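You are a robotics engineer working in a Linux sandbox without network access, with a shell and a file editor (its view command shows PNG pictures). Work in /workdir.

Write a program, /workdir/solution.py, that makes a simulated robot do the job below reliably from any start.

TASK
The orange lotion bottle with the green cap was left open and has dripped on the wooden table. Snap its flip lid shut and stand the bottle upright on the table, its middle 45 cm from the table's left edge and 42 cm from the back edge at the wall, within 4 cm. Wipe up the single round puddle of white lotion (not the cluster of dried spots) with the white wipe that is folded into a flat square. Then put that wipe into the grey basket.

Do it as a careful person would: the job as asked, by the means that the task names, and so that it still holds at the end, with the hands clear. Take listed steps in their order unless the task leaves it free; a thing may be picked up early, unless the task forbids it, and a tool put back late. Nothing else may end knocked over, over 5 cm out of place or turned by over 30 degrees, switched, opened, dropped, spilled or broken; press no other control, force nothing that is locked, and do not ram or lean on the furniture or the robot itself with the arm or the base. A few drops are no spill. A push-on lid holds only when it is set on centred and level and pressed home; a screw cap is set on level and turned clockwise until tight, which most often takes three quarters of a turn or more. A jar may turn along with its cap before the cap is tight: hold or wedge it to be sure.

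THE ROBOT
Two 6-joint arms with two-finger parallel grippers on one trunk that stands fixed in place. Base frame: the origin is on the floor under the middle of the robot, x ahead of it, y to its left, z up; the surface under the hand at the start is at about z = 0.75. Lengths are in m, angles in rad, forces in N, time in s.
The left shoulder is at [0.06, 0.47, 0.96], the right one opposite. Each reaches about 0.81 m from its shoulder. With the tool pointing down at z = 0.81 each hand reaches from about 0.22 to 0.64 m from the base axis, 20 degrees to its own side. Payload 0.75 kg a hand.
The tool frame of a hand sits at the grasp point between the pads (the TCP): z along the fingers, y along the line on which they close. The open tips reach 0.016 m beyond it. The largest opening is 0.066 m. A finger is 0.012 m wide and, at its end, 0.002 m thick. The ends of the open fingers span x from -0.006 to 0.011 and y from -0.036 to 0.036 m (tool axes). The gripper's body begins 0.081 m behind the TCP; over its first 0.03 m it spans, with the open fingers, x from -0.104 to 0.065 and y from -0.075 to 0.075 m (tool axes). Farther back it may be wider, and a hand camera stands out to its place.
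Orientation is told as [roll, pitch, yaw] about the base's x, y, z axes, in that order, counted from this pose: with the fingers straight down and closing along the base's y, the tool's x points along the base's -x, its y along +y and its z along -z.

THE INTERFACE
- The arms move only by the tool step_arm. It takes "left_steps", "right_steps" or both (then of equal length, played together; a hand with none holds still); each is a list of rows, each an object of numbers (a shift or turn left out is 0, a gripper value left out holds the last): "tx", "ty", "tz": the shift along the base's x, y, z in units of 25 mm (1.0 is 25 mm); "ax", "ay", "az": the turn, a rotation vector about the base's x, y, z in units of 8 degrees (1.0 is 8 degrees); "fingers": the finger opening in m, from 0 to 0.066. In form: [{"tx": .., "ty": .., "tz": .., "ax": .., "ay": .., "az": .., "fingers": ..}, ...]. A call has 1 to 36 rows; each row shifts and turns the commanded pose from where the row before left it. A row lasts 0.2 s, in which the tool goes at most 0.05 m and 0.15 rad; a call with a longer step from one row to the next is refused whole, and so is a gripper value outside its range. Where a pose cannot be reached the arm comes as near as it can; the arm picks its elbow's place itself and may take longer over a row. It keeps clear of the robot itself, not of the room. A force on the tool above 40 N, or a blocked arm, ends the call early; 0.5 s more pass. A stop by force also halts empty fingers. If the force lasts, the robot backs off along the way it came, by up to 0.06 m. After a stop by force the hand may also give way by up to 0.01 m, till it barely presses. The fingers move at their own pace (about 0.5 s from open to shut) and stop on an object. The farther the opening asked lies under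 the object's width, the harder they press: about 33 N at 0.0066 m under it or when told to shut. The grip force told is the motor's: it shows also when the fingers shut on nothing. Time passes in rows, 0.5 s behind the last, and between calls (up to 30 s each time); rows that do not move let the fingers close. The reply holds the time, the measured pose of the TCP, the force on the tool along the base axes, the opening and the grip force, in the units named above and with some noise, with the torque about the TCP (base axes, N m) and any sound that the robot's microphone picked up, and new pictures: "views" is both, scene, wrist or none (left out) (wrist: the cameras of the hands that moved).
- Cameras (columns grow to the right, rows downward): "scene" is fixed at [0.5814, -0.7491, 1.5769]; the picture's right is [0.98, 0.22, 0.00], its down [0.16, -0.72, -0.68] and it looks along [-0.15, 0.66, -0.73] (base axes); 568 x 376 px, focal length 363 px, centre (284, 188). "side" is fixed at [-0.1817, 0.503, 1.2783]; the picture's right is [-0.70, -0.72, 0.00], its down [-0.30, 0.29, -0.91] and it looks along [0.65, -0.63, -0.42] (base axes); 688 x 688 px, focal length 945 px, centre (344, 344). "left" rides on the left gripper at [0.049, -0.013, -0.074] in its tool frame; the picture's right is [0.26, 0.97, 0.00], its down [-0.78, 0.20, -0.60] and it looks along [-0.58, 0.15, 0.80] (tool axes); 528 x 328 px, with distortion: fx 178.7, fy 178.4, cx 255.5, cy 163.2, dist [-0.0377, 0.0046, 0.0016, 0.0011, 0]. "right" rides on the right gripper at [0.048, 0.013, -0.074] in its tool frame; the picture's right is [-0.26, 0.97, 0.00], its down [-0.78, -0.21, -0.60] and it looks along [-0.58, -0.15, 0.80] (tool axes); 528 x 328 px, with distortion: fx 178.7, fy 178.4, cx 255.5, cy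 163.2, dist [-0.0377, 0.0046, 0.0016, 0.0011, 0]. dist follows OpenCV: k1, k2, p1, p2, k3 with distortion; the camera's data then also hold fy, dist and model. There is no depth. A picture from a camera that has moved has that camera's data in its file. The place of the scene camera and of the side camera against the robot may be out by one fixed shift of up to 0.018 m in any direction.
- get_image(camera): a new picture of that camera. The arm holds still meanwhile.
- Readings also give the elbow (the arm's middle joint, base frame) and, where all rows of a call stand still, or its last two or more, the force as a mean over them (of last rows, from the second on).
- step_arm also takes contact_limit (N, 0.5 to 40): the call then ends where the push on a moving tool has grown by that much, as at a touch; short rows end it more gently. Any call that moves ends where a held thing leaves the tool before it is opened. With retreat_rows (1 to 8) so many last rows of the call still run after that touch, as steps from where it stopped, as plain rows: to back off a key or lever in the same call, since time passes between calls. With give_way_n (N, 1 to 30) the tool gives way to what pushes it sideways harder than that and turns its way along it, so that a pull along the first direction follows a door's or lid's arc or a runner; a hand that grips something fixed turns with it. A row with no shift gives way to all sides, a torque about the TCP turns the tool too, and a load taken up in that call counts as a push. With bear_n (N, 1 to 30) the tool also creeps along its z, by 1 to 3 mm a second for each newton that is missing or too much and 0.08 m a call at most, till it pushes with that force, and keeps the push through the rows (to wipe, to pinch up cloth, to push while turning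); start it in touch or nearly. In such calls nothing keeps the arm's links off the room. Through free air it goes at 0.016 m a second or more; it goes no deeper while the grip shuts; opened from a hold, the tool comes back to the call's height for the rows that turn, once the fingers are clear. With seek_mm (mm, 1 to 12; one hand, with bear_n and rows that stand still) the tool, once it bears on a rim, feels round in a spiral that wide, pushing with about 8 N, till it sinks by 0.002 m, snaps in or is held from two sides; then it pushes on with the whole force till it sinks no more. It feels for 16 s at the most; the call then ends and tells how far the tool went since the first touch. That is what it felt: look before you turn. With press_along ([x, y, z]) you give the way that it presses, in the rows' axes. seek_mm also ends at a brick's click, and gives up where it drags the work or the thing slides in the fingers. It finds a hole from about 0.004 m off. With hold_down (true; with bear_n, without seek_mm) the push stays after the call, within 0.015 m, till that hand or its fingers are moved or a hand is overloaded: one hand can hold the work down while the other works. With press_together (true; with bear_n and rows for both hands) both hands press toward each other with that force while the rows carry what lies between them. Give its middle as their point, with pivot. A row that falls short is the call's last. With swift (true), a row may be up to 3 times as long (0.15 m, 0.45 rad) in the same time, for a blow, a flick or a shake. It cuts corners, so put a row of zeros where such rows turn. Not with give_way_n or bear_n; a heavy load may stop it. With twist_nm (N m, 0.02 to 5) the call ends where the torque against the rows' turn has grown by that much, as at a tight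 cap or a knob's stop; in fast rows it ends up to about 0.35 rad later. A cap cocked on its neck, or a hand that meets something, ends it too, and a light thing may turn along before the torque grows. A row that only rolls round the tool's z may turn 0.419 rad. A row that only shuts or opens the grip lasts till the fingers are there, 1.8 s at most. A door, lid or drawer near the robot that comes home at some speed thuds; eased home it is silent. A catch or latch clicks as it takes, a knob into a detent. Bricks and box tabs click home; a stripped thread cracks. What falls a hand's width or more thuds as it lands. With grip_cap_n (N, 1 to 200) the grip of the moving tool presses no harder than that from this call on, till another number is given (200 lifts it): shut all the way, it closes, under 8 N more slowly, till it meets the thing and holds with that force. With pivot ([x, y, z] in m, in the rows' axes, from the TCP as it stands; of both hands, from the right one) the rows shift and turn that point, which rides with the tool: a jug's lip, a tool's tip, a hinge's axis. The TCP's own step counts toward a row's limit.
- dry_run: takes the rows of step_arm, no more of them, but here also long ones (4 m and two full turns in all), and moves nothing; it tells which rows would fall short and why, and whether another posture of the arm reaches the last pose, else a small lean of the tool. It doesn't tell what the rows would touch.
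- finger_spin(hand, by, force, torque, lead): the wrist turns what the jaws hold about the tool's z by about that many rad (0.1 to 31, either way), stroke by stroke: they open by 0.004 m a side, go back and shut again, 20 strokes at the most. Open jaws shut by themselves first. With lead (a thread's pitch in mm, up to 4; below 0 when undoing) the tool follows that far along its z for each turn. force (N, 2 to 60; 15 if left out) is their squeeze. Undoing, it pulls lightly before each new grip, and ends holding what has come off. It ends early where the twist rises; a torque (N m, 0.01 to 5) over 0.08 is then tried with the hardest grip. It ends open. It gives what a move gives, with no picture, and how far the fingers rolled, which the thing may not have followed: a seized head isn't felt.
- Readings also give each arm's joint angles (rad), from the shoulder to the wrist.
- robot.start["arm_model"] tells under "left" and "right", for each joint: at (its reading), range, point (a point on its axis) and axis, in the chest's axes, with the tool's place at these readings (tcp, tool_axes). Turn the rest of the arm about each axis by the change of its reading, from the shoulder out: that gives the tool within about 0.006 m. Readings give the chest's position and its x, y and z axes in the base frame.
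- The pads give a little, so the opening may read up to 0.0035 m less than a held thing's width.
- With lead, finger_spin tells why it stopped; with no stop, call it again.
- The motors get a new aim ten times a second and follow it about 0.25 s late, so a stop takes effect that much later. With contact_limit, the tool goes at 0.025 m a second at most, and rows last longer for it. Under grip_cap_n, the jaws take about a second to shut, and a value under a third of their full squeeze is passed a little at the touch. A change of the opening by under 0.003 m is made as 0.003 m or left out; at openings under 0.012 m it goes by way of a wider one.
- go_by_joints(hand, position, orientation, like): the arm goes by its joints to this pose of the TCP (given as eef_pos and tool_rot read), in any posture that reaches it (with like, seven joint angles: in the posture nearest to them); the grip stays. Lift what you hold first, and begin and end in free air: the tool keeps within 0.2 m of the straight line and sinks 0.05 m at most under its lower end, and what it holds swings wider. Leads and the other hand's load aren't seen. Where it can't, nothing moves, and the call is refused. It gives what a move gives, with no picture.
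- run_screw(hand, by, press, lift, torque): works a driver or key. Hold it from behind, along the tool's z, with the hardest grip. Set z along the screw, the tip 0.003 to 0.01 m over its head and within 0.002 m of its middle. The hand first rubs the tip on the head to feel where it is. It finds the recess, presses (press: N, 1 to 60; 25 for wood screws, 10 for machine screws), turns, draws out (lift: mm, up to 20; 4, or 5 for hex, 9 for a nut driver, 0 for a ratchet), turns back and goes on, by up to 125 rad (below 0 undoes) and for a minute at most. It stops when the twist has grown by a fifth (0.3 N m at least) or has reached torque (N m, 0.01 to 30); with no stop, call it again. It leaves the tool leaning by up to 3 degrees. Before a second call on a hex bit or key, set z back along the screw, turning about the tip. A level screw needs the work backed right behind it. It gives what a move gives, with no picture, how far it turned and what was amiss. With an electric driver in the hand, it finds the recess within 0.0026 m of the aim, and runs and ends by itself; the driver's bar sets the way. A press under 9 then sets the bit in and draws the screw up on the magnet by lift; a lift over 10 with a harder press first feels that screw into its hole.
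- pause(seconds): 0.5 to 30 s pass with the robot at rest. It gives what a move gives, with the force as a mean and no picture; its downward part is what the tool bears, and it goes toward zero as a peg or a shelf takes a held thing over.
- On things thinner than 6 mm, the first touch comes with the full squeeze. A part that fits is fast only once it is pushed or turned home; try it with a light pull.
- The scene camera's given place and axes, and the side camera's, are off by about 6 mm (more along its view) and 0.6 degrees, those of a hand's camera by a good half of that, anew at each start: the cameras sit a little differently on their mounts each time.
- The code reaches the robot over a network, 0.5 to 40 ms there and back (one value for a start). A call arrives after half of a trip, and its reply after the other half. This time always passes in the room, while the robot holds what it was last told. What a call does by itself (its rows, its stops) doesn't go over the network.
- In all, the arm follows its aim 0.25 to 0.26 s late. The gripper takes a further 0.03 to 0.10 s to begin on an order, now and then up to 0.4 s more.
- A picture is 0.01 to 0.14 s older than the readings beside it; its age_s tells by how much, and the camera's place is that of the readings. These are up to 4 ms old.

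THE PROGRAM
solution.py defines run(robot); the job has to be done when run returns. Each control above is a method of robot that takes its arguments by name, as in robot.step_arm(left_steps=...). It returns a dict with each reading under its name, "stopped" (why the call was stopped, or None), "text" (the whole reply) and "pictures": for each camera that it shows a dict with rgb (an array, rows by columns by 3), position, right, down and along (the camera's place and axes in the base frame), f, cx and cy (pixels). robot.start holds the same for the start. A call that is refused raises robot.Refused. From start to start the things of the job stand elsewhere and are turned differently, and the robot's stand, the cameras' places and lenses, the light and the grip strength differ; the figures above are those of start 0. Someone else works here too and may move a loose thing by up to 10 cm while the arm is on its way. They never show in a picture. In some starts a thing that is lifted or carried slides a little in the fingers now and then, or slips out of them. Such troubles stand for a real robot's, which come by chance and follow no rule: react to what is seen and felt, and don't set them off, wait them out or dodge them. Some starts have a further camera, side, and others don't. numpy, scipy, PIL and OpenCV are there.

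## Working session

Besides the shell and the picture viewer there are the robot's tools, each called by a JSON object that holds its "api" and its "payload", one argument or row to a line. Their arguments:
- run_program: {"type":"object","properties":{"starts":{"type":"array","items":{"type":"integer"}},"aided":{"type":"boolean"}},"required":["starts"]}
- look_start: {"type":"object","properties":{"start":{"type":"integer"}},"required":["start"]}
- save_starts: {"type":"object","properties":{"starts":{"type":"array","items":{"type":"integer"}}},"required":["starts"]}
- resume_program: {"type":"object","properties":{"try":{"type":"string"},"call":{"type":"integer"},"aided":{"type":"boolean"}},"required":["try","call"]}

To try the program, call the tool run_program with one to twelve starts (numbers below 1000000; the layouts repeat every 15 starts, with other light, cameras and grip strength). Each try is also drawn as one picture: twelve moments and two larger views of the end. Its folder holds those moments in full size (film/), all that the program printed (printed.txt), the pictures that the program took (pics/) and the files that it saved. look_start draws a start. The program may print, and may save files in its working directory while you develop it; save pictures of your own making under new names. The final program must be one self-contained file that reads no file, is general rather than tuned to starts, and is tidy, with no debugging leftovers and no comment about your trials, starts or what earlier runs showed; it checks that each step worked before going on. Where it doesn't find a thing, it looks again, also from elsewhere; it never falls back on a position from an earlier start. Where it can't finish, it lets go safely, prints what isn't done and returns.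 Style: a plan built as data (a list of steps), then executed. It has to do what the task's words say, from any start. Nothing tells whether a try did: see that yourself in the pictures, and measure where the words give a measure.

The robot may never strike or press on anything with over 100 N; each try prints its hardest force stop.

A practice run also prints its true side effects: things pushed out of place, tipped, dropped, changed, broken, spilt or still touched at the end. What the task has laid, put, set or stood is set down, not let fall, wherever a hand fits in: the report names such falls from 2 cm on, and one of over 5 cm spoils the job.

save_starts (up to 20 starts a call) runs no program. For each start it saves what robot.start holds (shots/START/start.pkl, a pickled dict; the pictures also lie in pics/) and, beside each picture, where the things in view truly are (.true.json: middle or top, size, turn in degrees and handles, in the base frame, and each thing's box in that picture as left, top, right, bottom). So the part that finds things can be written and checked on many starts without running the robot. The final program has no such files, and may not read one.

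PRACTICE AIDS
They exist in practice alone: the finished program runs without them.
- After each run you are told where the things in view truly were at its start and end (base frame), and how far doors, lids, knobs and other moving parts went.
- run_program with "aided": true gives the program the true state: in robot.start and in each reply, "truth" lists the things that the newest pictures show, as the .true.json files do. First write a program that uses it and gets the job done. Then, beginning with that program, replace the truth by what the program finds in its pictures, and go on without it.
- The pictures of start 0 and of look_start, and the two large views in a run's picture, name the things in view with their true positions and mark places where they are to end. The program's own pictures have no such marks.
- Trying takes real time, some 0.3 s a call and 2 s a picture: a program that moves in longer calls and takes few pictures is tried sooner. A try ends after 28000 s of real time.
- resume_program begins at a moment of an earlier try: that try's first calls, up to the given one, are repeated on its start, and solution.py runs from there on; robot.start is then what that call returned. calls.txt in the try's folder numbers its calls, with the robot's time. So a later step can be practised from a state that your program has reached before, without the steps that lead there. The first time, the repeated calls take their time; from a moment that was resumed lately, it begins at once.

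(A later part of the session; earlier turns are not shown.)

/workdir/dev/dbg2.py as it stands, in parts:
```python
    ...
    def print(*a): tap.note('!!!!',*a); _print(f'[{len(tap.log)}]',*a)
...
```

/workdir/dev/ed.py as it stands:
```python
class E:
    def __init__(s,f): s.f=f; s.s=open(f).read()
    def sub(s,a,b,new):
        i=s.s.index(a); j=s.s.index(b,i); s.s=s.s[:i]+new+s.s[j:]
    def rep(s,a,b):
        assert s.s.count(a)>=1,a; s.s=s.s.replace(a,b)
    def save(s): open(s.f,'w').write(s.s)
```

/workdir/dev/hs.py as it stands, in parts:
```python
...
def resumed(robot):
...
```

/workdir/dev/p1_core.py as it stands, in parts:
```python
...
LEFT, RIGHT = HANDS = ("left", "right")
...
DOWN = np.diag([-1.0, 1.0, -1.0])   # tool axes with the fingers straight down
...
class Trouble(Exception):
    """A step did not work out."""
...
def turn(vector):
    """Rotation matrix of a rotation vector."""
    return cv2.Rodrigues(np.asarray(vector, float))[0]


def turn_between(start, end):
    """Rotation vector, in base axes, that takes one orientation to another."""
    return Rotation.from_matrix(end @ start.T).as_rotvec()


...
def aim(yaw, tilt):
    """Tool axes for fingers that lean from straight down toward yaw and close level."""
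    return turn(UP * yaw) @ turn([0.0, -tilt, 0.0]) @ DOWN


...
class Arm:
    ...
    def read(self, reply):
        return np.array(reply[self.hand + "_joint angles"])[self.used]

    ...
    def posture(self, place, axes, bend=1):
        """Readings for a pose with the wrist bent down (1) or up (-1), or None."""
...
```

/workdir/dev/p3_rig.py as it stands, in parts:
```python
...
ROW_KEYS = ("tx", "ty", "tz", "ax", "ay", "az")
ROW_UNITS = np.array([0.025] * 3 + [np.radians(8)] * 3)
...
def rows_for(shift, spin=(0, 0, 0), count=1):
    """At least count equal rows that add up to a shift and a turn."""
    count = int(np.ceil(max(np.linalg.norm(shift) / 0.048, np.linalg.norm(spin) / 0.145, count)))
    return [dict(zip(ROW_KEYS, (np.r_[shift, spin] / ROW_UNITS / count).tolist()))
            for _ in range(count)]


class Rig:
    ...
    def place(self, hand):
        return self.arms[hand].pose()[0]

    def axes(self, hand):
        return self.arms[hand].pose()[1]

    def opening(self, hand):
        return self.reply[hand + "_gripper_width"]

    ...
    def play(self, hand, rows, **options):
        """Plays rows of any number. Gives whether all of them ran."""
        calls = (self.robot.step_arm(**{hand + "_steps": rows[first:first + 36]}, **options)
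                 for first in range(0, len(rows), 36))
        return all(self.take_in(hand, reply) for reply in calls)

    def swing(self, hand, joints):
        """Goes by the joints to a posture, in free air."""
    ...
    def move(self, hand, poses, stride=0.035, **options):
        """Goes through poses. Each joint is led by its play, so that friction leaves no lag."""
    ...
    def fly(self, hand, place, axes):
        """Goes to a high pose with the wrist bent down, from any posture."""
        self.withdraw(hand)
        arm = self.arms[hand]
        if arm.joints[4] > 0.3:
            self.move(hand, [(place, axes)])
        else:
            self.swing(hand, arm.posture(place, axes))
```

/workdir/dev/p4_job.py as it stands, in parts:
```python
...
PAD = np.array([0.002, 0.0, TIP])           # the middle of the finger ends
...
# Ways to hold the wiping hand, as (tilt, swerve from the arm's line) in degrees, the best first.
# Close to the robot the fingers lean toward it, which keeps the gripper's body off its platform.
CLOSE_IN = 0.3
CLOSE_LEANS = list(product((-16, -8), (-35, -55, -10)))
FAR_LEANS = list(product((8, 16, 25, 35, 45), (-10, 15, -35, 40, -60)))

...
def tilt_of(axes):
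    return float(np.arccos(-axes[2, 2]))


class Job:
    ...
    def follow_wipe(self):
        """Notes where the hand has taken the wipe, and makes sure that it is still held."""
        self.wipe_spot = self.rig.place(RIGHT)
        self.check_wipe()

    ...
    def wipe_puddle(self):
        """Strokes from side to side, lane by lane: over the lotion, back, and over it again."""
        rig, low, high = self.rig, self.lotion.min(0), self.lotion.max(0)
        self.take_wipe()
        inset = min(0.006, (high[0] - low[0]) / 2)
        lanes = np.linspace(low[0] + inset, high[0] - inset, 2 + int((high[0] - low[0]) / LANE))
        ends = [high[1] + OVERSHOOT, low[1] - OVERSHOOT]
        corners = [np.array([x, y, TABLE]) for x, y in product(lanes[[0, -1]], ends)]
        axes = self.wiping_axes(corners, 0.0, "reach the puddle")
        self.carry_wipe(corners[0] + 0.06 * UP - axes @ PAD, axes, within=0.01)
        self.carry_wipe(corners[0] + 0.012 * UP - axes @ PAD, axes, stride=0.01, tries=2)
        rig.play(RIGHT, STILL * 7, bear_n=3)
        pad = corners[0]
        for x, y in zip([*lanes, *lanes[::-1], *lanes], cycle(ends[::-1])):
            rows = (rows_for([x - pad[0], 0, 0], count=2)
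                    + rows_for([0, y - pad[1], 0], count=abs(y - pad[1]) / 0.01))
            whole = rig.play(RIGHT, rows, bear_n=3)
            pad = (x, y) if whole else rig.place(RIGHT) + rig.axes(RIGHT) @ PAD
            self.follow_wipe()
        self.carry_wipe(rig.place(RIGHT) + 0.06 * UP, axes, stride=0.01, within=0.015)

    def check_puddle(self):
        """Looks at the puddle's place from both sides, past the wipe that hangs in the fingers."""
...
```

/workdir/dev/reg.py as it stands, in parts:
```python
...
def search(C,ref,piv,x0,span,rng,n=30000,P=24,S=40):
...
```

{"api": "resume_program", "payload": {
  "try": "015_start123456",
  "call": 93
}}

```text
start 123456: the program ran to its end; ended at 191 s after 38 calls; force stops 1, the hardest at 40 N; side effects: wipe folded is still touched; picture: runs/021_start123456/film.png
truly, at the start (base frame, m): hand lotion flip lid middle [0.37, 0.099, 0.891], turned to 100.0 degrees (shut 0.0, open 150.0); hand lotion bottle middle [0.371, 0.079, 0.809], turned 1.0 degrees; wooden table top [0.497, -0.13, 0.75], turned -90.0 degrees; folded wet wipe middle [0.339, -0.038, 0.752], its own corners [[0.306, 0.0, 0.75], [0.305, 0.0, 0.75], [0.306, -0.001, 0.751], [0.307, -0.001, 0.751]], 27% lying open; plastic basket middle [0.66, -0.251, 0.788], turned -98.0 degrees; hand lotion cap middle [0.371, 0.079, 0.868], turned 1.0 degrees
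truly, at the end (base frame, m): hand lotion flip lid middle [0.575, 0.049, 0.88], turned to -0.0 degrees (shut 0.0, open 150.0); hand lotion bottle middle [0.576, 0.049, 0.809], turned -63.0 degrees; wooden table top [0.497, -0.13, 0.75], turned -90.0 degrees; folded wet wipe middle [0.273, -0.037, 0.869], its own corners [[0.248, -0.043, 0.842], [0.263, -0.029, 0.857], [0.271, -0.019, 0.854], [0.281, -0.01, 0.869]], 9% lying open; plastic basket middle [0.66, -0.251, 0.788], turned -98.0 degrees; hand lotion cap middle [0.576, 0.049, 0.868], turned -63.0 degrees; crumpled wet wipe middle [0.591, -0.174, 0.762], its own corners [[0.531, -0.127, 0.779], [0.552, -0.206, 0.753], [0.62, -0.232, 0.772], [0.622, -0.135, 0.753]], 53% lying open
truly, parts that move: hand lotion flip lid turns from 0 (shut) to 150 (open) degrees: 100 at the start, -0 to 100 on the way, -0 at the end; foot talc flip lid turns from 0 (shut) to 150 (open) degrees: -0 at the start, -0 to -0 on the way, -0 at the end
hover [ 255.2 -119.8  777.6] tilt 8.1 [-4.6, -9.8, 5.0]  
    [ 256.5 -115.8  770.3] tilt 8.5 [-3.4, -10.3, 6.7]  True
    [ 258.7 -147.1  769.3] tilt 9.4 [4.1, 11.9, 4.3]  
    [ 258.4 -152.5  769.2] tilt 9.4 [4.6, 13.7, 3.8]  True
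    [ 258.2 -154.2  769.4] tilt 9.5 [4.0, 13.3, 3.9]  True
    [ 257.8 -123.9  770.2] tilt 8.7 [-4.6, -11.3, 3.8]  
    [ 256.9 -114.   769.8] tilt 8.6 [-4.4, -11.9, 4.7]  True
    [256.5 -93.8 769.7] tilt 8.9 [-4.5, -11.3, 5.3]  
hover [ 281.1 -119.   778.3] tilt 8.4 [-4.4, -10.2, 5.7]  
    [ 279.  -128.9  769.3] tilt 10.1 [4.5, 14.1, 4.4]  
    [ 279.  -169.4  770. ] tilt 9.9 [4.7, 13.2, 2.3]  
    [ 279.3 -209.4  769.3] tilt 10.3 [6.0, 13.5, 3.3]  
    [ 282.1 -217.   768.9] tilt 9.1 [-7.8, -18.6, 25.6]  
    [ 284.1 -178.   768.9] tilt 9.2 [-4.5, -18.5, 25.7]  
    [ 284.8 -138.8  769.4] tilt 9.3 [-3.8, -17.4, 21.1]  
    [ 284.7 -116.4  769.6] tilt 9.4 [-4.2, -18.8, 21.3]  
hover [ 299.5 -118.   778.7] tilt 8.4 [-4.7, -6.3, 5.0]  
    [ 302.9 -116.6  770. ] tilt 11.0 [3.8, 15.2, 10.8]  
    [ 305.  -157.8  769.9] tilt 10.7 [5.8, 15.7, 8.3]  
    [ 304.7 -197.6  769.5] tilt 10.7 [6.3, 14.1, 7.6]  
    [ 307.5 -221.7  769.5] tilt 10.4 [-9.2, -9.4, 27.7]  
    [ 308.5 -216.   769.9] tilt 10.0 [5.0, 9.8, 1.6] stopped in row 3 (right hand): the force on the tool passed its limit at 40 N (the readings are from after the stop); the commanded pose is now the measured one 
    [ 306.9 -179.7  772.3] tilt 9.7 [-6.5, -9.0, 4.8]  
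    [ 307.7 -150.8  770.6] tilt 10.1 [-5.4, -9.8, 4.4]  
there is still lotion on the table 116
```

```bash
cd /workdir/dev; cat > x6.py <<'E'

import re
def run(robot):
    job=resumed(robot); rig=job.rig; arm=rig.arms[RIGHT]
    p0=np.array([0.32,-0.16,0.95]); R0=aim(np.radians(43),np.radians(8))
    rig.move(RIGHT,[(p0,R0)])
    r=robot.go_by_joints(hand=RIGHT,position=p0.tolist(),orientation=Rotation.from_matrix(R0@DOWN).as_euler('xyz').tolist())
    print(r['right_eef_pos'],r['right_tool_rot'])
    for tilt in (8,0,-6):
      line=[]
      for yaw in (-20,0,20,43,60,75,90,105,120):
        out=[]
        for z in (0.765,0.755,0.745):
          R=aim(np.radians(43),np.radians(tilt))@turn([0,0,-np.radians(yaw-43)])
          rows=[dict(zip(ROW_KEYS,(np.r_[np.array([0.28,-0.16,z])-p0,turn_between(R0,R)]/ROW_UNITS).tolist()))]+[{"tx":-0.12}]*25
          m=re.findall(r"row (\d+): ([^;]*)",robot.dry_run(right_steps=rows)["text"])
          out.append(280-3*(int(m[0][0])-1) if m else 200)
        line.append(f'{yaw}:{out}')
      print('tilt',tilt,' '.join(line))
E
python hs.py 015_start123456 x6.py; ./mk.sh p1_core.py p2_find.py p2b_find.py p3_rig.py p4_job.py hs_out.py
```

```text
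built
```

{"api": "resume_program", "payload": {
  "try": "015_start123456",
  "call": 93
}}

```text
start 123456: the program ran to its end; ended at 149 s after 83 calls; force stops 0; side effects: wipe folded is still touched; wipe folded was laid on the spill, not wiped over it; picture: runs/022_start123456/film.png
truly, at the start (base frame, m): hand lotion flip lid middle [0.37, 0.099, 0.891], turned to 100.0 degrees (shut 0.0, open 150.0); hand lotion bottle middle [0.371, 0.079, 0.809], turned 1.0 degrees; wooden table top [0.497, -0.13, 0.75], turned -90.0 degrees; folded wet wipe middle [0.339, -0.038, 0.752], its own corners [[0.306, 0.0, 0.75], [0.305, 0.0, 0.75], [0.306, -0.001, 0.751], [0.307, -0.001, 0.751]], 27% lying open; plastic basket middle [0.66, -0.251, 0.788], turned -98.0 degrees; hand lotion cap middle [0.371, 0.079, 0.868], turned 1.0 degrees
truly, at the end (base frame, m): hand lotion flip lid middle [0.575, 0.049, 0.88], turned to -0.0 degrees (shut 0.0, open 150.0); hand lotion bottle middle [0.576, 0.049, 0.809], turned -63.0 degrees; wooden table top [0.497, -0.13, 0.75], turned -90.0 degrees; folded wet wipe middle [0.316, -0.157, 0.932], its own corners [[0.295, -0.136, 0.913], [0.304, -0.139, 0.914], [0.304, -0.136, 0.921], [0.308, -0.133, 0.934]], 13% lying open; plastic basket middle [0.66, -0.251, 0.788], turned -98.0 degrees; crumpled wet wipe middle [0.591, -0.174, 0.762], its own corners [[0.531, -0.127, 0.779], [0.552, -0.206, 0.753], [0.62, -0.232, 0.772], [0.622, -0.135, 0.753]], 53% lying open; hand lotion cap middle [0.576, 0.049, 0.868], turned -63.0 degrees; fresh wet wipe middle [0.62, -0.294, 0.76], its own corners [[0.549, -0.266, 0.76], [0.544, -0.303, 0.76], [0.692, -0.322, 0.76], [0.697, -0.285, 0.76]],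 66% lying open; pack of wet wipes middle [0.621, -0.295, 0.759]
truly, parts that move: hand lotion flip lid turns from 0 (shut) to 150 (open) degrees: 100 at the start, -0 to 100 on the way, -0 at the end; foot talc flip lid turns from 0 (shut) to 150 (open) degrees: -0 at the start, -0 to -0 on the way, -0 at the end
[0.3195, -0.1598, 0.9501] [-0.005, -0.138, 0.766]
tilt 8 -20:[232, 238, 238] 0:[238, 247, 247] 20:[241, 247, 247] 43:[238, 244, 244] 60:[253, 253, 256] 75:[256, 259, 259] 90:[256, 256, 259] 105:[259, 259, 262] 120:[253, 256, 259]
tilt 0 -20:[220, 229, 229] 0:[229, 235, 238] 20:[229, 235, 238] 43:[220, 235, 235] 60:[211, 247, 244] 75:[208, 250, 250] 90:[200, 247, 247] 105:[208, 250, 250] 120:[211, 247, 247]
tilt -6 -20:[205, 220, 223] 0:[200, 226, 232] 20:[205, 226, 232] 43:[208, 229, 232] 60:[208, 238, 238] 75:[205, 241, 241] 90:[200, 241, 241] 105:[200, 244, 244] 120:[205, 241, 241]
```

```bash
cd /workdir/dev; python - <<'E'
from ed import E
e=E('p4_job.py')
e.rep('''# Close to the robot the fingers lean toward it, which keeps the gripper's body off its platform.
CLOSE_IN = 0.3
CLOSE_LEANS = list(product((-16, -8), (-35, -55, -10)))
''','''# Close to the robot the fingers stand upright, which keeps the gripper's body off its platform.
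CLOSE_IN = 0.3
CLOSE_LEANS = list(product((0, -8), (-35, -55, -20)))
''')
e.rep('''        pad = corners[0]
        for x, y in zip([*lanes, *lanes[::-1], *lanes], cycle(ends[::-1])):
            rows = (rows_for([x - pad[0], 0, 0], count=2)
                    + rows_for([0, y - pad[1], 0], count=abs(y - pad[1]) / 0.01))
            whole = rig.play(RIGHT, rows, bear_n=3)
            pad = (x, y) if whole else rig.place(RIGHT) + rig.axes(RIGHT) @ PAD
            self.follow_wipe()
''','''        pad, innermost = corners[0], lanes[0]
        for lane, y in zip([*lanes, *lanes[::-1], *lanes], cycle(ends[::-1])):
            x = max(lane, innermost)
            rows = (rows_for([x - pad[0], 0, 0], count=2)
                    + rows_for([0, y - pad[1], 0], count=max(abs(y - pad[1]) / 0.01, 1)))
            if rig.play(RIGHT, rows, bear_n=3):
                pad = x, y
            else:
                pad = rig.place(RIGHT) + rig.axes(RIGHT) @ PAD
                innermost += 0.004  # the arm refuses strokes too close to the robot's body
            self.follow_wipe()
''')
e.save()
E
python k8.py | cut -c1-75 | sed -n '1,20p'
cat > x7.py <<'E'

def run(robot):
    np.set_printoptions(precision=1,suppress=True)
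    job=resumed(robot); rig=job.rig; play=rig.play
    def p2(hand,rows,**o):
        r=play(hand,rows,**o)
        if 'bear_n' in o: print(rig.place(RIGHT)*1000,'tilt %.1f'%np.degrees(tilt_of(rig.axes(RIGHT))),rig.reply['right_ft_force'],rig.opening(RIGHT),r)
        return r
    rig.play=p2
    job.wipe_puddle()
    try: job.check_puddle(); print('clean')
    except Trouble as t: print(t,len(job.lotion))
E
python hs.py 015_start123456 x7.py; ./mk.sh p1_core.py p2_find.py p2b_find.py p3_rig.py p4_job.py hs_out.py
```

```text
015_start1006 yaw 17 z [ 0.  0. -1.] [0.0, 0.01, 0.02, 0.74, 0.27, 0.76, 0.
015_start123456 yaw 18 z [ 0.  0. -1.] [0.0, 0.01, 0.02, 0.03, 0.04, 0.05, 
015_start2019 yaw 19 z [ 0.  0. -1.] [0.0, 0.01, 0.02, 0.74, 0.75, 0.76, 0.
015_start43 yaw 22 z [ 0.  0. -1.] [0.0, 0.01, 0.02, 0.03, 0.04, 0.05, 0.06
015_start52 yaw 23 z [ 0.  0. -1.] [0.0, 0.01, 0.02, 0.03, 0.04, 0.05, 0.06
015_start59 yaw 22 z [ 0.  0. -1.] [0.0, 0.01, 0.02, 0.03, 0.04, 0.05, 0.06
015_start654320 yaw 13 z [ 0.  0. -1.] [0.0, 0.01, 0.02, 0.03, 0.04, 0.05, 
015_start77777 yaw 18 z [ 0.  0. -1.] [0.0, 0.01, 0.02, 0.74, 0.75, 0.76, 0
018_start0 yaw 22 z [ 0.  0. -1.] [0.0, 0.01, 0.02, 0.74, 0.75, 0.76, 0.06,
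018_start1 yaw 17 z [ 0.  0. -1.] [0.0, 0.01, 0.02, 0.74, 0.45, 0.76, 0.06,
018_start10 yaw 19 z [ 0.  0. -1.] [0.0, 0.01, 0.08, 0.74, 0.75, 0.77, 0.06
018_start11 yaw 22 z [ 0.  0. -1.] [0.0, 0.01, 0.02, 0.74, 0.75, 0.76, 0.06
018_start12 yaw 18 z [ 0.  0. -1.] [0.0, 0.01, 0.02, 0.74, 0.41, 0.76, 0.06
018_start14 yaw 22 z [ 0.  0. -1.] [0.0, 0.01, 0.02, 0.03, 0.04, 0.05, 0.06
018_start2 yaw 18 z [ 0.  0. -1.] [0.0, 0.01, 0.02, 0.74, 0.75, 0.76, 0.06,
018_start3 yaw 12 z [ 0.  0. -1.] [0.0, 0.01, 0.02, 0.74, 0.75, 0.76, 0.06,
018_start4 yaw 23 z [ 0.  0. -1.] [0.0, 0.01, 0.02, 0.74, 0.29, 0.76, 0.06,
018_start6 yaw 18 z [ 0.  0. -1.] [0.0, 0.01, 0.02, 0.03, 0.04, 0.05, 0.06,
018_start8 yaw 13 z [ 0.  0. -1.] [0.0, 0.01, 0.02, 0.74, 0.14, 0.76, 0.06,
018_start9 yaw 19 z [ 0.  0. -1.] [0.0, 0.01, 0.02, 0.74, 0.75, 0.76, 0.06,
built
```

{"api": "resume_program", "payload": {
  "try": "015_start123456",
  "call": 93
}}

```text
start 123456: the program ran to its end; ended at 202 s after 22 calls; force stops 0; side effects: wipe folded is still touched; picture: runs/023_start123456/film.png
truly, at the start (base frame, m): hand lotion flip lid middle [0.37, 0.099, 0.891], turned to 100.0 degrees (shut 0.0, open 150.0); hand lotion bottle middle [0.371, 0.079, 0.809], turned 1.0 degrees; wooden table top [0.497, -0.13, 0.75], turned -90.0 degrees; folded wet wipe middle [0.339, -0.038, 0.752], its own corners [[0.306, 0.0, 0.75], [0.305, 0.0, 0.75], [0.306, -0.001, 0.751], [0.307, -0.001, 0.751]], 27% lying open; plastic basket middle [0.66, -0.251, 0.788], turned -98.0 degrees; hand lotion cap middle [0.371, 0.079, 0.868], turned 1.0 degrees
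truly, at the end (base frame, m): hand lotion flip lid middle [0.575, 0.049, 0.88], turned to -0.0 degrees (shut 0.0, open 150.0); hand lotion bottle middle [0.576, 0.049, 0.809], turned -63.0 degrees; wooden table top [0.497, -0.13, 0.75], turned -90.0 degrees; folded wet wipe middle [0.272, -0.038, 0.863], its own corners [[0.257, -0.04, 0.847], [0.265, -0.037, 0.857], [0.269, -0.03, 0.85], [0.278, -0.013, 0.861]], 9% lying open; plastic basket middle [0.66, -0.251, 0.788], turned -98.0 degrees; hand lotion cap middle [0.576, 0.049, 0.868], turned -63.0 degrees; crumpled wet wipe middle [0.591, -0.174, 0.762], its own corners [[0.531, -0.127, 0.779], [0.552, -0.206, 0.753], [0.62, -0.232, 0.772], [0.622, -0.135, 0.753]], 53% lying open; fresh wet wipe middle [0.62, -0.294, 0.76], its own corners [[0.549, -0.266, 0.76], [0.544, -0.303, 0.76], [0.692, -0.322, 0.76], [0.697, -0.285, 0.76]], 66% lying open
truly, parts that move: hand lotion flip lid turns from 0 (shut) to 150 (open) degrees: 100 at the start, -0 to 100 on the way, -0 at the end; foot talc flip lid turns from 0 (shut) to 150 (open) degrees: -0 at the start, -0 to -0 on the way, -0 at the end; spray bottle trigger turns from 0 (shut) to 20 (open) degrees: -0 at the start, -0 to -0 on the way, -0 at the end
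[ 260.4 -120.2  768.7] tilt 0.4 [-5.1, -9.8, 10.4] 0.0026 True
[ 264.3 -226.9  768.3] tilt 2.1 [5.3, 14.7, 11.6] 0.0026 True
[ 277.  -121.7  768.3] tilt 0.3 [-5.7, -13.8, 9.5] 0.0026 True
[ 290.3 -226.5  768.2] tilt 2.3 [5.2, 15.6, 9.4] 0.0026 True
[ 304.1 -122.6  768.9] tilt 0.3 [-6.3, -14.6, 9.4] 0.0026 True
[ 303.4 -226.4  768.5] tilt 2.3 [6.3, 15.2, 10.4] 0.0026 True
[ 290.8 -121.7  768.7] tilt 0.4 [-5.3, -13.5, 9.0] 0.0026 True
[ 277.  -225.8  768.5] tilt 2.3 [5.5, 14.7, 11.3] 0.0026 True
[ 263.  -121.5  768.7] tilt 0.3 [-4.2, -12.6, 8.4] 0.0026 True
[ 263.4 -227.   767.9] tilt 2.1 [4.1, 15.7, 10.4] 0.0026 True
[ 277.  -121.7  768.3] tilt 0.3 [-5.0, -15.0, 10.5] 0.0026 True
[ 290.1 -226.3  768.3] tilt 2.2 [5.6, 15.1, 10.0] 0.0026 True
[ 304.4 -122.2  768.5] tilt 0.3 [-6.0, -13.5, 10.1] 0.0026 True
clean
```

```bash
cd /workdir/dev; python - <<'E'
from ed import E
e=E('p4_job.py')
e.rep("count=max(abs(y - pad[1]) / 0.01, 1)))","count=abs(y - pad[1]) / 0.01))")
e.save()
e=E('p3_rig.py')
e.rep('''        if arm.joints[4] > 0.3:
            self.move(hand, [(place, axes)])
        else:
            self.swing(hand, arm.posture(place, axes))
''','''        if arm.joints[4] > 0.3:
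            self.move(hand, [(place, axes)])
            return
        joints = arm.posture(place, axes)
        if joints is None:
            raise Trouble(f"the {hand} arm has no posture for {np.round(place, 2)}")
        self.swing(hand, joints)
''')
e.save()
E
./mk.sh p1_core.py p2_find.py p2b_find.py p3_rig.py p4_job.py; cd ..; awk 'length>100{print FILENAME": "FNR}' solution.py; wc -l solution.py
python - <<'E'
import ast,re
src=open('/workdir/solution.py').read(); t=ast.parse(src)
defs=set()
for n in ast.walk(t):
    if isinstance(n,(ast.FunctionDef,ast.ClassDef)): defs.add(n.name)
    elif isinstance(n,ast.Name) and isinstance(n.ctx,ast.Store): defs.add(n.id)
    elif isinstance(n,ast.Attribute) and isinstance(n.ctx,ast.Store): defs.add(n.attr)
    elif isinstance(n,ast.alias): defs.add(n.asname or n.name)
loads={n.id for n in ast.walk(t) if isinstance(n,ast.Name) and isinstance(n.ctx,ast.Load)}|{n.attr for n in ast.walk(t) if isinstance(n,ast.Attribute) and isinstance(n.ctx,ast.Load)}
print('unused:',sorted(defs-loads))
for f in ast.walk(t):
    if isinstance(f,ast.FunctionDef):
        st={n.id for n in ast.walk(f) if isinstance(n,ast.Name) and isinstance(n.ctx,ast.Store)}|{a.arg for a in f.args.args}
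        ld={n.id for n in ast.walk(f) if isinstance(n,ast.Name) and isinstance(n.ctx,ast.Load)}
        if st-ld-{'_'}: print(f.name,st-ld-{'_'})
print([l.strip() for l in src.split('\n') if re.search(r'open\(|pickle|truth|print\(|trial|earlier run',l)])
E
```

```text
built
1454 solution.py
unused: ['_', '__init__', 'run']
part {'self'}
['print(f"{what}: {trouble}")', 'print("Not done: " + "; ".join(step.what for step in undone))', 'print("All steps are done.")']
```

{"api": "run_program", "payload": {
  "starts": [300,4516,9002,15003,27004,60005,90006,150007]
}}

```text
start 300: the program ran to its end; ended at 231 s after 131 calls; force stops 0; side effects: none; picture: runs/024_start300/film.png
truly, at the start (base frame, m): hand lotion flip lid middle [0.344, 0.146, 0.891], turned to 100.0 degrees (shut 0.0, open 150.0); hand lotion bottle middle [0.337, 0.165, 0.809], turned -161.0 degrees; wooden table top [0.497, -0.08, 0.75], turned -90.0 degrees; folded wet wipe middle [0.339, 0.012, 0.752], its own corners [[0.306, 0.05, 0.75], [0.305, 0.05, 0.75], [0.306, 0.049, 0.751], [0.307, 0.049, 0.751]], 27% lying open; plastic basket middle [0.557, -0.286, 0.788], turned -96.0 degrees; hand lotion cap middle [0.337, 0.165, 0.868], turned -161.0 degrees; crumpled wet wipe middle [0.486, -0.21, 0.762], its own corners [[0.425, -0.165, 0.779], [0.448, -0.245, 0.753], [0.516, -0.268, 0.771], [0.516, -0.17, 0.753]], 53% lying open; elbow rub flip lid middle [0.751, 0.221, 0.893], turned to -0.0 degrees (shut 0.0, open 150.0); elbow rub cap middle [0.751, 0.221, 0.88], turned -94.0 degrees; night lotion flip lid middle [0.755, 0.299, 0.893], turned to -0.0 degrees (shut 0.0, open 150.0); night lotion cap middle [0.755, 0.299, 0.88], turned -86.0 degrees
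truly, at the end (base frame, m): hand lotion flip lid middle [0.576, 0.099, 0.88], turned to -0.0 degrees (shut 0.0, open 150.0); hand lotion bottle middle [0.576, 0.099, 0.809], turned 123.0 degrees; wooden table top [0.497, -0.08, 0.75], turned -90.0 degrees; folded wet wipe middle [0.593, -0.221, 0.756], its own corners [[0.591, -0.226, 0.753], [0.577, -0.223, 0.753], [0.573, -0.221, 0.753], [0.565, -0.202, 0.754]], 12% lying open; plastic basket middle [0.557, -0.286, 0.788], turned -96.0 degrees; fresh wet wipe middle [0.519, -0.33, 0.76], its own corners [[0.446, -0.303, 0.76], [0.442, -0.34, 0.76], [0.591, -0.356, 0.76], [0.595, -0.319, 0.76]], 66% lying open; pack of wet wipes middle [0.519, -0.331, 0.759]; crumpled wet wipe middle [0.486, -0.21, 0.762], its own corners [[0.425, -0.165, 0.779], [0.448, -0.245, 0.753], [0.516, -0.268, 0.771], [0.516, -0.17, 0.753]], 53% lying open; dish cloth middle [0.493, -0.542, 0.751], its own corners [[0.398, -0.443, 0.751], [0.393, -0.631, 0.751], [0.581, -0.638, 0.751], [0.587, -0.45, 0.751]], 100% lying open; spray bottle trigger middle [0.627, -0.596, 0.975], turned to -0.0 degrees (shut 0.0, open 20.0)
truly, parts that move: hand lotion flip lid turns from 0 (shut) to 150 (open) degrees: 100 at the start, -0 to 100 on the way, -0 at the end; elbow rub flip lid turns from 0 (shut) to 150 (open) degrees: -0 at the start, -0 to -0 on the way, -0 at the end; night lotion flip lid turns from 0 (shut) to 150 (open) degrees: -0 at the start, -0 to -0 on the way, -0 at the end; spray bottle trigger turns from 0 (shut) to 20 (open) degrees: -0 at the start, -0 to -0 on the way, -0 at the end; foot talc flip lid turns from 0 (shut) to 150 (open) degrees: -0 at the start, -0 to -0 on the way, -0 at the end; aloe gel flip lid turns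 from 0 (shut) to 150 (open) degrees: -0 at the start, -0 to -0 on the way, -0 at the end
All steps are done.

start 4516: the program ran to its end; ended at 225 s after 133 calls; force stops 0; side effects: none; picture: runs/024_start4516/film.png
truly, at the start (base frame, m): hand lotion flip lid middle [0.367, 0.093, 0.891], turned to 100.0 degrees (shut 0.0, open 150.0); hand lotion bottle middle [0.38, 0.108, 0.809], turned 138.0 degrees; wooden table top [0.497, -0.13, 0.75], turned -90.0 degrees; folded wet wipe middle [0.339, -0.038, 0.752], its own corners [[0.306, 0.0, 0.75], [0.305, 0.0, 0.75], [0.306, -0.001, 0.751], [0.307, -0.001, 0.751]], 27% lying open; plastic basket middle [0.569, -0.287, 0.788], turned -13.0 degrees; hand lotion cap middle [0.38, 0.108, 0.868], turned 138.0 degrees
truly, at the end (base frame, m): hand lotion flip lid middle [0.566, 0.046, 0.88], turned to -0.0 degrees (shut 0.0, open 150.0); hand lotion bottle middle [0.566, 0.046, 0.809], turned 124.0 degrees; wooden table top [0.497, -0.13, 0.75], turned -90.0 degrees; folded wet wipe middle [0.52, -0.211, 0.757], its own corners [[0.502, -0.21, 0.753], [0.503, -0.201, 0.753], [0.502, -0.2, 0.754], [0.508, -0.187, 0.755]], 13% lying open; plastic basket middle [0.569, -0.287, 0.788], turned -13.0 degrees; crumpled wet wipe middle [0.486, -0.349, 0.762], its own corners [[0.434, -0.405, 0.779], [0.515, -0.39, 0.753], [0.546, -0.326, 0.772], [0.449, -0.315, 0.753]], 54% lying open; dish cloth middle [0.493, -0.592, 0.751], its own corners [[0.398, -0.493, 0.751], [0.393, -0.681, 0.751], [0.581, -0.688, 0.751], [0.587, -0.5, 0.751]], 100% lying open; pack of wet wipes middle [0.609, -0.33, 0.759]; fresh wet wipe middle [0.608, -0.33, 0.76], its own corners [[0.573, -0.399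, 0.76], [0.61, -0.408, 0.76], [0.643, -0.261, 0.76], [0.606, -0.253, 0.76]], 66% lying open
truly, parts that move: hand lotion flip lid turns from 0 (shut) to 150 (open) degrees: 100 at the start, -0 to 100.1 on the way, -0 at the end; foot talc flip lid turns from 0 (shut) to 150 (open) degrees: -0 at the start, -0 to -0 on the way, -0 at the end; night lotion flip lid turns from 0 (shut) to 150 (open) degrees: -0 at the start, -0 to -0 on the way, -0 at the end; elbow rub flip lid turns from 0 (shut) to 150 (open) degrees: -0 at the start, -0 to -0 on the way, -0 at the end; aloe gel flip lid turns from 0 (shut) to 150 (open) degrees: -0 at the start, -0 to -0 on the way, -0 at the end
All steps are done.

start 9002: the program ran to its end; ended at 240 s after 137 calls; force stops 0; side effects: none; picture: runs/024_start9002/film.png
truly, at the start (base frame, m): hand lotion flip lid middle [0.47, 0.085, 0.891], turned to 100.0 degrees (shut 0.0, open 150.0); hand lotion bottle middle [0.45, 0.085, 0.809], turned -90.0 degrees; wooden table top [0.498, -0.13, 0.75], turned -90.0 degrees; folded wet wipe middle [0.339, -0.038, 0.752], its own corners [[0.306, 0.0, 0.75], [0.305, 0.0, 0.75], [0.306, -0.001, 0.751], [0.307, 0.0, 0.751]], 27% lying open; plastic basket middle [0.602, -0.202, 0.788], turned -82.0 degrees; hand lotion cap middle [0.45, 0.085, 0.868], turned -90.0 degrees; crumpled wet wipe middle [0.514, -0.147, 0.762], its own corners [[0.443, -0.118, 0.779], [0.486, -0.188, 0.753], [0.558, -0.195, 0.771], [0.533, -0.1, 0.753]], 54% lying open; elbow rub flip lid middle [0.751, 0.171, 0.893], turned to -0.0 degrees (shut 0.0, open 150.0); elbow rub cap middle [0.751, 0.171, 0.88], turned -94.0 degrees
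truly, at the end (base frame, m): hand lotion flip lid middle [0.573, 0.048, 0.88], turned to -0.0 degrees (shut 0.0, open 150.0); hand lotion bottle middle [0.574, 0.049, 0.809], turned -60.0 degrees; wooden table top [0.498, -0.13, 0.75], turned -90.0 degrees; folded wet wipe middle [0.602, -0.16, 0.757], its own corners [[0.59, -0.159, 0.753], [0.587, -0.146, 0.754], [0.586, -0.142, 0.753], [0.586, -0.133, 0.763]], 13% lying open; plastic basket middle [0.602, -0.202, 0.788], turned -82.0 degrees; fresh wet wipe middle [0.576, -0.254, 0.76], its own corners [[0.499, -0.246, 0.76], [0.504, -0.283, 0.76], [0.653, -0.261, 0.76], [0.647, -0.224, 0.76]], 66% lying open; pack of wet wipes middle [0.576, -0.255, 0.759]; crumpled wet wipe middle [0.515, -0.147, 0.762], its own corners [[0.444, -0.119, 0.779], [0.486, -0.188, 0.753], [0.568, -0.192, 0.772], [0.533, -0.1, 0.753]], 54% lying open; dish cloth middle [0.493, -0.592, 0.751], its own corners [[0.398, -0.493, 0.751], [0.393, -0.681, 0.751], [0.581, -0.688, 0.751], [0.587, -0.5, 0.751]], 100% lying open
truly, parts that move: hand lotion flip lid turns from 0 (shut) to 150 (open) degrees: 100 at the start, -0 to 100.1 on the way, -0 at the end; elbow rub flip lid turns from 0 (shut) to 150 (open) degrees: -0 at the start, -0 to -0 on the way, -0 at the end; foot talc flip lid turns from 0 (shut) to 150 (open) degrees: -0 at the start, -0 to -0 on the way, -0 at the end; night lotion flip lid turns from 0 (shut) to 150 (open) degrees: -0 at the start, -0 to -0 on the way, -0 at the end
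All steps are done.

start 15003: the program ran to its end; ended at 224 s after 132 calls; force stops 0; side effects: none; picture: runs/024_start15003/film.png
truly, at the start (base frame, m): hand lotion flip lid middle [0.371, 0.033, 0.891], turned to 100.0 degrees (shut 0.0, open 150.0); hand lotion bottle middle [0.371, 0.013, 0.809], turned 1.0 degrees; wooden table top [0.497, -0.18, 0.75], turned -90.0 degrees; folded wet wipe middle [0.339, -0.088, 0.752], its own corners [[0.306, -0.05, 0.75], [0.305, -0.05, 0.75], [0.306, -0.051, 0.751], [0.307, -0.051, 0.751]], 27% lying open; plastic basket middle [0.556, -0.242, 0.788], turned -165.0 degrees; hand lotion cap middle [0.371, 0.013, 0.868], turned 1.0 degrees; fresh wet wipe middle [0.501, -0.223, 0.76], its own corners [[0.499, -0.145, 0.76], [0.463, -0.155, 0.76], [0.503, -0.3, 0.76], [0.539, -0.29, 0.76]], 66% lying open; pack of wet wipes middle [0.5, -0.223, 0.759]; elbow rub flip lid middle [0.751, 0.121, 0.893], turned to -0.0 degrees (shut 0.0, open 150.0); elbow rub cap middle [0.751, 0.121, 0.88], turned -94.0 degrees; crumpled wet wipe middle [0.6, -0.148, 0.762], its own corners [[0.62, -0.074, 0.779], [0.555, -0.125, 0.753], [0.558, -0.197, 0.772], [0.648, -0.161, 0.753]], 54% lying open; night lotion flip lid middle [0.755, 0.199, 0.893], turned to -0.0 degrees (shut 0.0, open 150.0); night lotion cap middle [0.755, 0.199, 0.88], turned -86.0 degrees
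truly, at the end (base frame, m): hand lotion flip lid middle [0.559, 0.014, 0.88], turned to -0.0 degrees (shut 0.0, open 150.0); hand lotion bottle middle [0.559, 0.014, 0.809], turned -64.0 degrees; wooden table top [0.497, -0.18, 0.75], turned -90.0 degrees; folded wet wipe middle [0.636, -0.325, 0.757], its own corners [[0.651, -0.301, 0.759], [0.626, -0.316, 0.753], [0.617, -0.298, 0.753], [0.616, -0.298, 0.754]], 8% lying open; plastic basket middle [0.556, -0.242, 0.788], turned -165.0 degrees; fresh wet wipe middle [0.501, -0.223, 0.76], its own corners [[0.499, -0.145, 0.76], [0.463, -0.155, 0.76], [0.503, -0.3, 0.76], [0.539, -0.29, 0.76]], 66% lying open; pack of wet wipes middle [0.5, -0.223, 0.759]
truly, parts that move: hand lotion flip lid turns from 0 (shut) to 150 (open) degrees: 100 at the start, -0 to 100 on the way, -0 at the end; elbow rub flip lid turns from 0 (shut) to 150 (open) degrees: -0 at the start, -0 to -0 on the way, -0 at the end; night lotion flip lid turns from 0 (shut) to 150 (open) degrees: -0 at the start, -0 to -0 on the way, -0 at the end; foot talc flip lid turns from 0 (shut) to 150 (open) degrees: -0 at the start, -0 to -0 on the way, -0 at the end; aloe gel flip lid turns from 0 (shut) to 150 (open) degrees: -0 at the start, -0 to -0 on the way, -0 at the end; spray bottle trigger turns from 0 (shut) to 20 (open) degrees: -0 at the start, -0 to -0 on the way, -0 at the end
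All steps are done.

start 27004: the program ran to its end; ended at 244 s after 141 calls; force stops 0; side effects: none; picture: runs/024_start27004/film.png
truly, at the start (base frame, m): hand lotion flip lid middle [0.484, 0.124, 0.891], turned to 100.0 degrees (shut 0.0, open 150.0); hand lotion bottle middle [0.465, 0.117, 0.809], turned -69.0 degrees; wooden table top [0.498, -0.08, 0.75], turned -90.0 degrees; folded wet wipe middle [0.339, 0.012, 0.752], its own corners [[0.306, 0.05, 0.75], [0.305, 0.05, 0.75], [0.306, 0.049, 0.751], [0.307, 0.05, 0.751]], 27% lying open; plastic basket middle [0.653, -0.189, 0.788], turned -57.0 degrees; hand lotion cap middle [0.465, 0.117, 0.868], turned -69.0 degrees; crumpled wet wipe middle [0.55, -0.175, 0.762], its own corners [[0.474, -0.178, 0.779], [0.542, -0.224, 0.753], [0.61, -0.201, 0.771], [0.548, -0.125, 0.753]], 54% lying open; fresh wet wipe middle [0.65, -0.247, 0.76], its own corners [[0.577, -0.272, 0.76], [0.597, -0.303, 0.76], [0.724, -0.222, 0.76], [0.703, -0.191, 0.76]], 67% lying open; pack of wet wipes middle [0.651, -0.248, 0.759]
truly, at the end (base frame, m): hand lotion flip lid middle [0.563, 0.108, 0.88], turned to -0.0 degrees (shut 0.0, open 150.0); hand lotion bottle middle [0.563, 0.108, 0.809], turned -53.0 degrees; wooden table top [0.498, -0.08, 0.75], turned -90.0 degrees; folded wet wipe middle [0.528, -0.21, 0.76], its own corners [[0.52, -0.221, 0.754], [0.515, -0.203, 0.755], [0.522, -0.199, 0.755], [0.508, -0.192, 0.768]], 11% lying open; plastic basket middle [0.653, -0.189, 0.788], turned -57.0 degrees; dish cloth middle [0.493, -0.542, 0.751], its own corners [[0.398, -0.443, 0.751], [0.393, -0.631, 0.751], [0.581, -0.638, 0.751], [0.587, -0.45, 0.751]], 100% lying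 open; spray bottle trigger middle [0.627, -0.596, 0.975], turned to -0.0 degrees (shut 0.0, open 20.0); crumpled wet wipe middle [0.549, -0.175, 0.761], its own corners [[0.471, -0.173, 0.777], [0.54, -0.226, 0.755], [0.611, -0.204, 0.772], [0.549, -0.124, 0.754]], 58% lying open
truly, parts that move: hand lotion flip lid turns from 0 (shut) to 150 (open) degrees: 100 at the start, -0 to 100 on the way, -0 at the end; spray bottle trigger turns from 0 (shut) to 20 (open) degrees: -0 at the start, -0 to -0 on the way, -0 at the end; elbow rub flip lid turns from 0 (shut) to 150 (open) degrees: -0 at the start, -0 to -0 on the way, -0 at the end; night lotion flip lid turns from 0 (shut) to 150 (open) degrees: -0 at the start, -0 to -0 on the way, -0 at the end; foot talc flip lid turns from 0 (shut) to 150 (open) degrees: -0 at the start, -0 to -0 on the way, -0 at the end; aloe gel flip lid turns from 0 (shut) to 150 (open) degrees: -0 at the start, -0 to -0 on the way, -0 at the end
All steps are done.

start 60005: the program ran to its end; ended at 235 s after 133 calls; force stops 0; side effects: none; picture: runs/024_start60005/film.png
truly, at the start (base frame, m): hand lotion flip lid middle [0.363, 0.097, 0.891], turned to 100.0 degrees (shut 0.0, open 150.0); hand lotion bottle middle [0.355, 0.079, 0.809], turned -25.0 degrees; wooden table top [0.497, -0.18, 0.75], turned -90.0 degrees; folded wet wipe middle [0.339, -0.088, 0.752], its own corners [[0.306, -0.05, 0.75], [0.305, -0.05, 0.75], [0.306, -0.051, 0.751], [0.307, -0.051, 0.751]], 27% lying open; plastic basket middle [0.724, -0.344, 0.788], turned -85.0 degrees; hand lotion cap middle [0.355, 0.079, 0.868], turned -25.0 degrees
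truly, at the end (base frame, m): hand lotion flip lid middle [0.576, 0.009, 0.88], turned to -0.0 degrees (shut 0.0, open 150.0); hand lotion bottle middle [0.576, 0.009, 0.809], turned -17.0 degrees; wooden table top [0.497, -0.18, 0.75], turned -90.0 degrees; folded wet wipe middle [0.623, -0.409, 0.762], its own corners [[0.604, -0.412, 0.758], [0.61, -0.396, 0.76], [0.61, -0.391, 0.761], [0.621, -0.38, 0.761]], 10% lying open; plastic basket middle [0.724, -0.344, 0.788], turned -85.0 degrees
truly, parts that move: hand lotion flip lid turns from 0 (shut) to 150 (open) degrees: 100 at the start, -0 to 100.6 on the way, -0 at the end; foot talc flip lid turns from 0 (shut) to 150 (open) degrees: -0 at the start, -0 to -0 on the way, -0 at the end; night lotion flip lid turns from 0 (shut) to 150 (open) degrees: -0 at the start, -0 to -0 on the way, -0 at the end; elbow rub flip lid turns from 0 (shut) to 150 (open) degrees: -0 at the start, -0 to -0 on the way, -0 at the end; aloe gel flip lid turns from 0 (shut) to 150 (open) degrees: -0 at the start, -0 to -0 on the way, -0 at the end; spray bottle trigger turns from 0 (shut) to 20 (open) degrees: -0 at the start, -0 to -0 on the way, -0 at the end; foot balm flip lid turns from 0 (shut) to 150 (open) degrees: -0 at the start, -0 to -0 on the way, -0 at the end
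All steps are done.

start 90006: the program ran to its end; ended at 239 s after 136 calls; force stops 0; side effects: none; picture: runs/024_start90006/film.png
truly, at the start (base frame, m): hand lotion flip lid middle [0.37, 0.099, 0.891], turned to 100.0 degrees (shut 0.0, open 150.0); hand lotion bottle middle [0.371, 0.079, 0.809], turned 1.0 degrees; wooden table top [0.497, -0.13, 0.75], turned -90.0 degrees; folded wet wipe middle [0.339, -0.038, 0.752], its own corners [[0.306, 0.0, 0.75], [0.305, 0.0, 0.75], [0.306, -0.001, 0.751], [0.307, -0.001, 0.751]], 27% lying open; plastic basket middle [0.66, -0.251, 0.788], turned -98.0 degrees; hand lotion cap middle [0.371, 0.079, 0.868], turned 1.0 degrees; crumpled wet wipe middle [0.591, -0.174, 0.762], its own corners [[0.531, -0.127, 0.779], [0.552, -0.206, 0.753], [0.62, -0.232, 0.772], [0.622, -0.135, 0.753]], 53% lying open; fresh wet wipe middle [0.62, -0.294, 0.76], its own corners [[0.549, -0.266, 0.76], [0.544, -0.303, 0.76], [0.692, -0.322, 0.76], [0.697, -0.285, 0.76]], 66% lying open; pack of wet wipes middle [0.621, -0.295, 0.759]
truly, at the end (base frame, m): hand lotion flip lid middle [0.565, 0.049, 0.88], turned to -0.0 degrees (shut 0.0, open 150.0); hand lotion bottle middle [0.565, 0.049, 0.809], turned -62.0 degrees; wooden table top [0.497, -0.13, 0.75], turned -90.0 degrees; folded wet wipe middle [0.54, -0.288, 0.762], its own corners [[0.533, -0.277, 0.759], [0.535, -0.27, 0.761], [0.542, -0.265, 0.762], [0.546, -0.261, 0.765]], 10% lying open; plastic basket middle [0.66, -0.251, 0.788], turned -98.0 degrees; dish cloth middle [0.493, -0.592, 0.751], its own corners [[0.398, -0.493, 0.751], [0.393, -0.681, 0.751], [0.581, -0.688, 0.751], [0.587, -0.5, 0.751]], 100% lying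 open; fresh wet wipe middle [0.62, -0.294, 0.76], its own corners [[0.549, -0.266, 0.76], [0.544, -0.302, 0.76], [0.692, -0.322, 0.76], [0.697, -0.285, 0.76]], 66% lying open; pack of wet wipes middle [0.621, -0.295, 0.759]
truly, parts that move: hand lotion flip lid turns from 0 (shut) to 150 (open) degrees: 100 at the start, -0 to 100.1 on the way, -0 at the end; night lotion flip lid turns from 0 (shut) to 150 (open) degrees: -0 at the start, -0 to -0 on the way, -0 at the end; elbow rub flip lid turns from 0 (shut) to 150 (open) degrees: -0 at the start, -0 to -0 on the way, -0 at the end; foot talc flip lid turns from 0 (shut) to 150 (open) degrees: -0 at the start, -0 to -0 on the way, -0 at the end; aloe gel flip lid turns from 0 (shut) to 150 (open) degrees: -0 at the start, -0 to -0 on the way, -0 at the end; spray bottle trigger turns from 0 (shut) to 20 (open) degrees: -0 at the start, -0 to -0 on the way, -0 at the end
All steps are done.

start 150007: the program ran to its end; ended at 231 s after 125 calls; force stops 0; side effects: none; picture: runs/024_start150007/film.png
truly, at the start (base frame, m): hand lotion flip lid middle [0.307, 0.187, 0.891], turned to 100.0 degrees (shut 0.0, open 150.0); hand lotion bottle middle [0.325, 0.178, 0.809], turned 64.0 degrees; wooden table top [0.497, -0.08, 0.75], turned -90.0 degrees; folded wet wipe middle [0.339, 0.012, 0.752], its own corners [[0.306, 0.05, 0.75], [0.305, 0.05, 0.75], [0.306, 0.049, 0.751], [0.307, 0.049, 0.751]], 27% lying open; plastic basket middle [0.679, -0.207, 0.788], turned -143.0 degrees; hand lotion cap middle [0.325, 0.178, 0.868], turned 64.0 degrees; fresh wet wipe middle [0.621, -0.21, 0.76], its own corners [[0.59, -0.139, 0.76], [0.56, -0.161, 0.76], [0.652, -0.28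, 0.76], [0.681, -0.258, 0.76]], 67% lying open; pack of wet wipes middle [0.62, -0.211, 0.759]; elbow rub flip lid middle [0.751, 0.221, 0.893], turned to -0.0 degrees (shut 0.0, open 150.0); crumpled wet wipe middle [0.685, -0.104, 0.762], its own corners [[0.675, -0.028, 0.779], [0.635, -0.099, 0.753], [0.664, -0.165, 0.772], [0.734, -0.097, 0.753]], 53% lying open; elbow rub cap middle [0.751, 0.221, 0.88], turned -94.0 degrees; night lotion flip lid middle [0.755, 0.299, 0.893], turned to -0.0 degrees (shut 0.0, open 150.0); night lotion cap middle [0.755, 0.299, 0.88], turned -86.0 degrees
truly, at the end (base frame, m): hand lotion flip lid middle [0.572, 0.101, 0.88], turned to -0.0 degrees (shut 0.0, open 150.0); hand lotion bottle middle [0.572, 0.101, 0.809], turned 122.0 degrees; wooden table top [0.497, -0.08, 0.75], turned -90.0 degrees; folded wet wipe middle [0.577, -0.169, 0.763], its own corners [[0.573, -0.166, 0.759], [0.561, -0.16, 0.762], [0.564, -0.152, 0.76], [0.567, -0.142, 0.762]], 10% lying open; plastic basket middle [0.679, -0.207, 0.788], turned -143.0 degrees; dish cloth middle [0.493, -0.542, 0.751], its own corners [[0.398, -0.443, 0.751], [0.393, -0.631, 0.751], [0.581, -0.638, 0.751], [0.587, -0.45, 0.751]], 100% lying open; spray bottle trigger middle [0.627, -0.596, 0.975], turned to -0.0 degrees (shut 0.0, open 20.0)
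truly, parts that move: hand lotion flip lid turns from 0 (shut) to 150 (open) degrees: 100 at the start, -0 to 100 on the way, -0 at the end; elbow rub flip lid turns from 0 (shut) to 150 (open) degrees: -0 at the start, -0 to -0 on the way, -0 at the end; night lotion flip lid turns from 0 (shut) to 150 (open) degrees: -0 at the start, -0 to -0 on the way, -0 at the end; spray bottle trigger turns from 0 (shut) to 20 (open) degrees: -0 at the start, -0 to -0 on the way, -0 at the end; foot talc flip lid turns from 0 (shut) to 150 (open) degrees: -0 at the start, -0 to -0 on the way, -0 at the end; aloe gel flip lid turns from 0 (shut) to 150 (open) degrees: -0 at the start, -0 to -0 on the way, -0 at the end
All steps are done.
```

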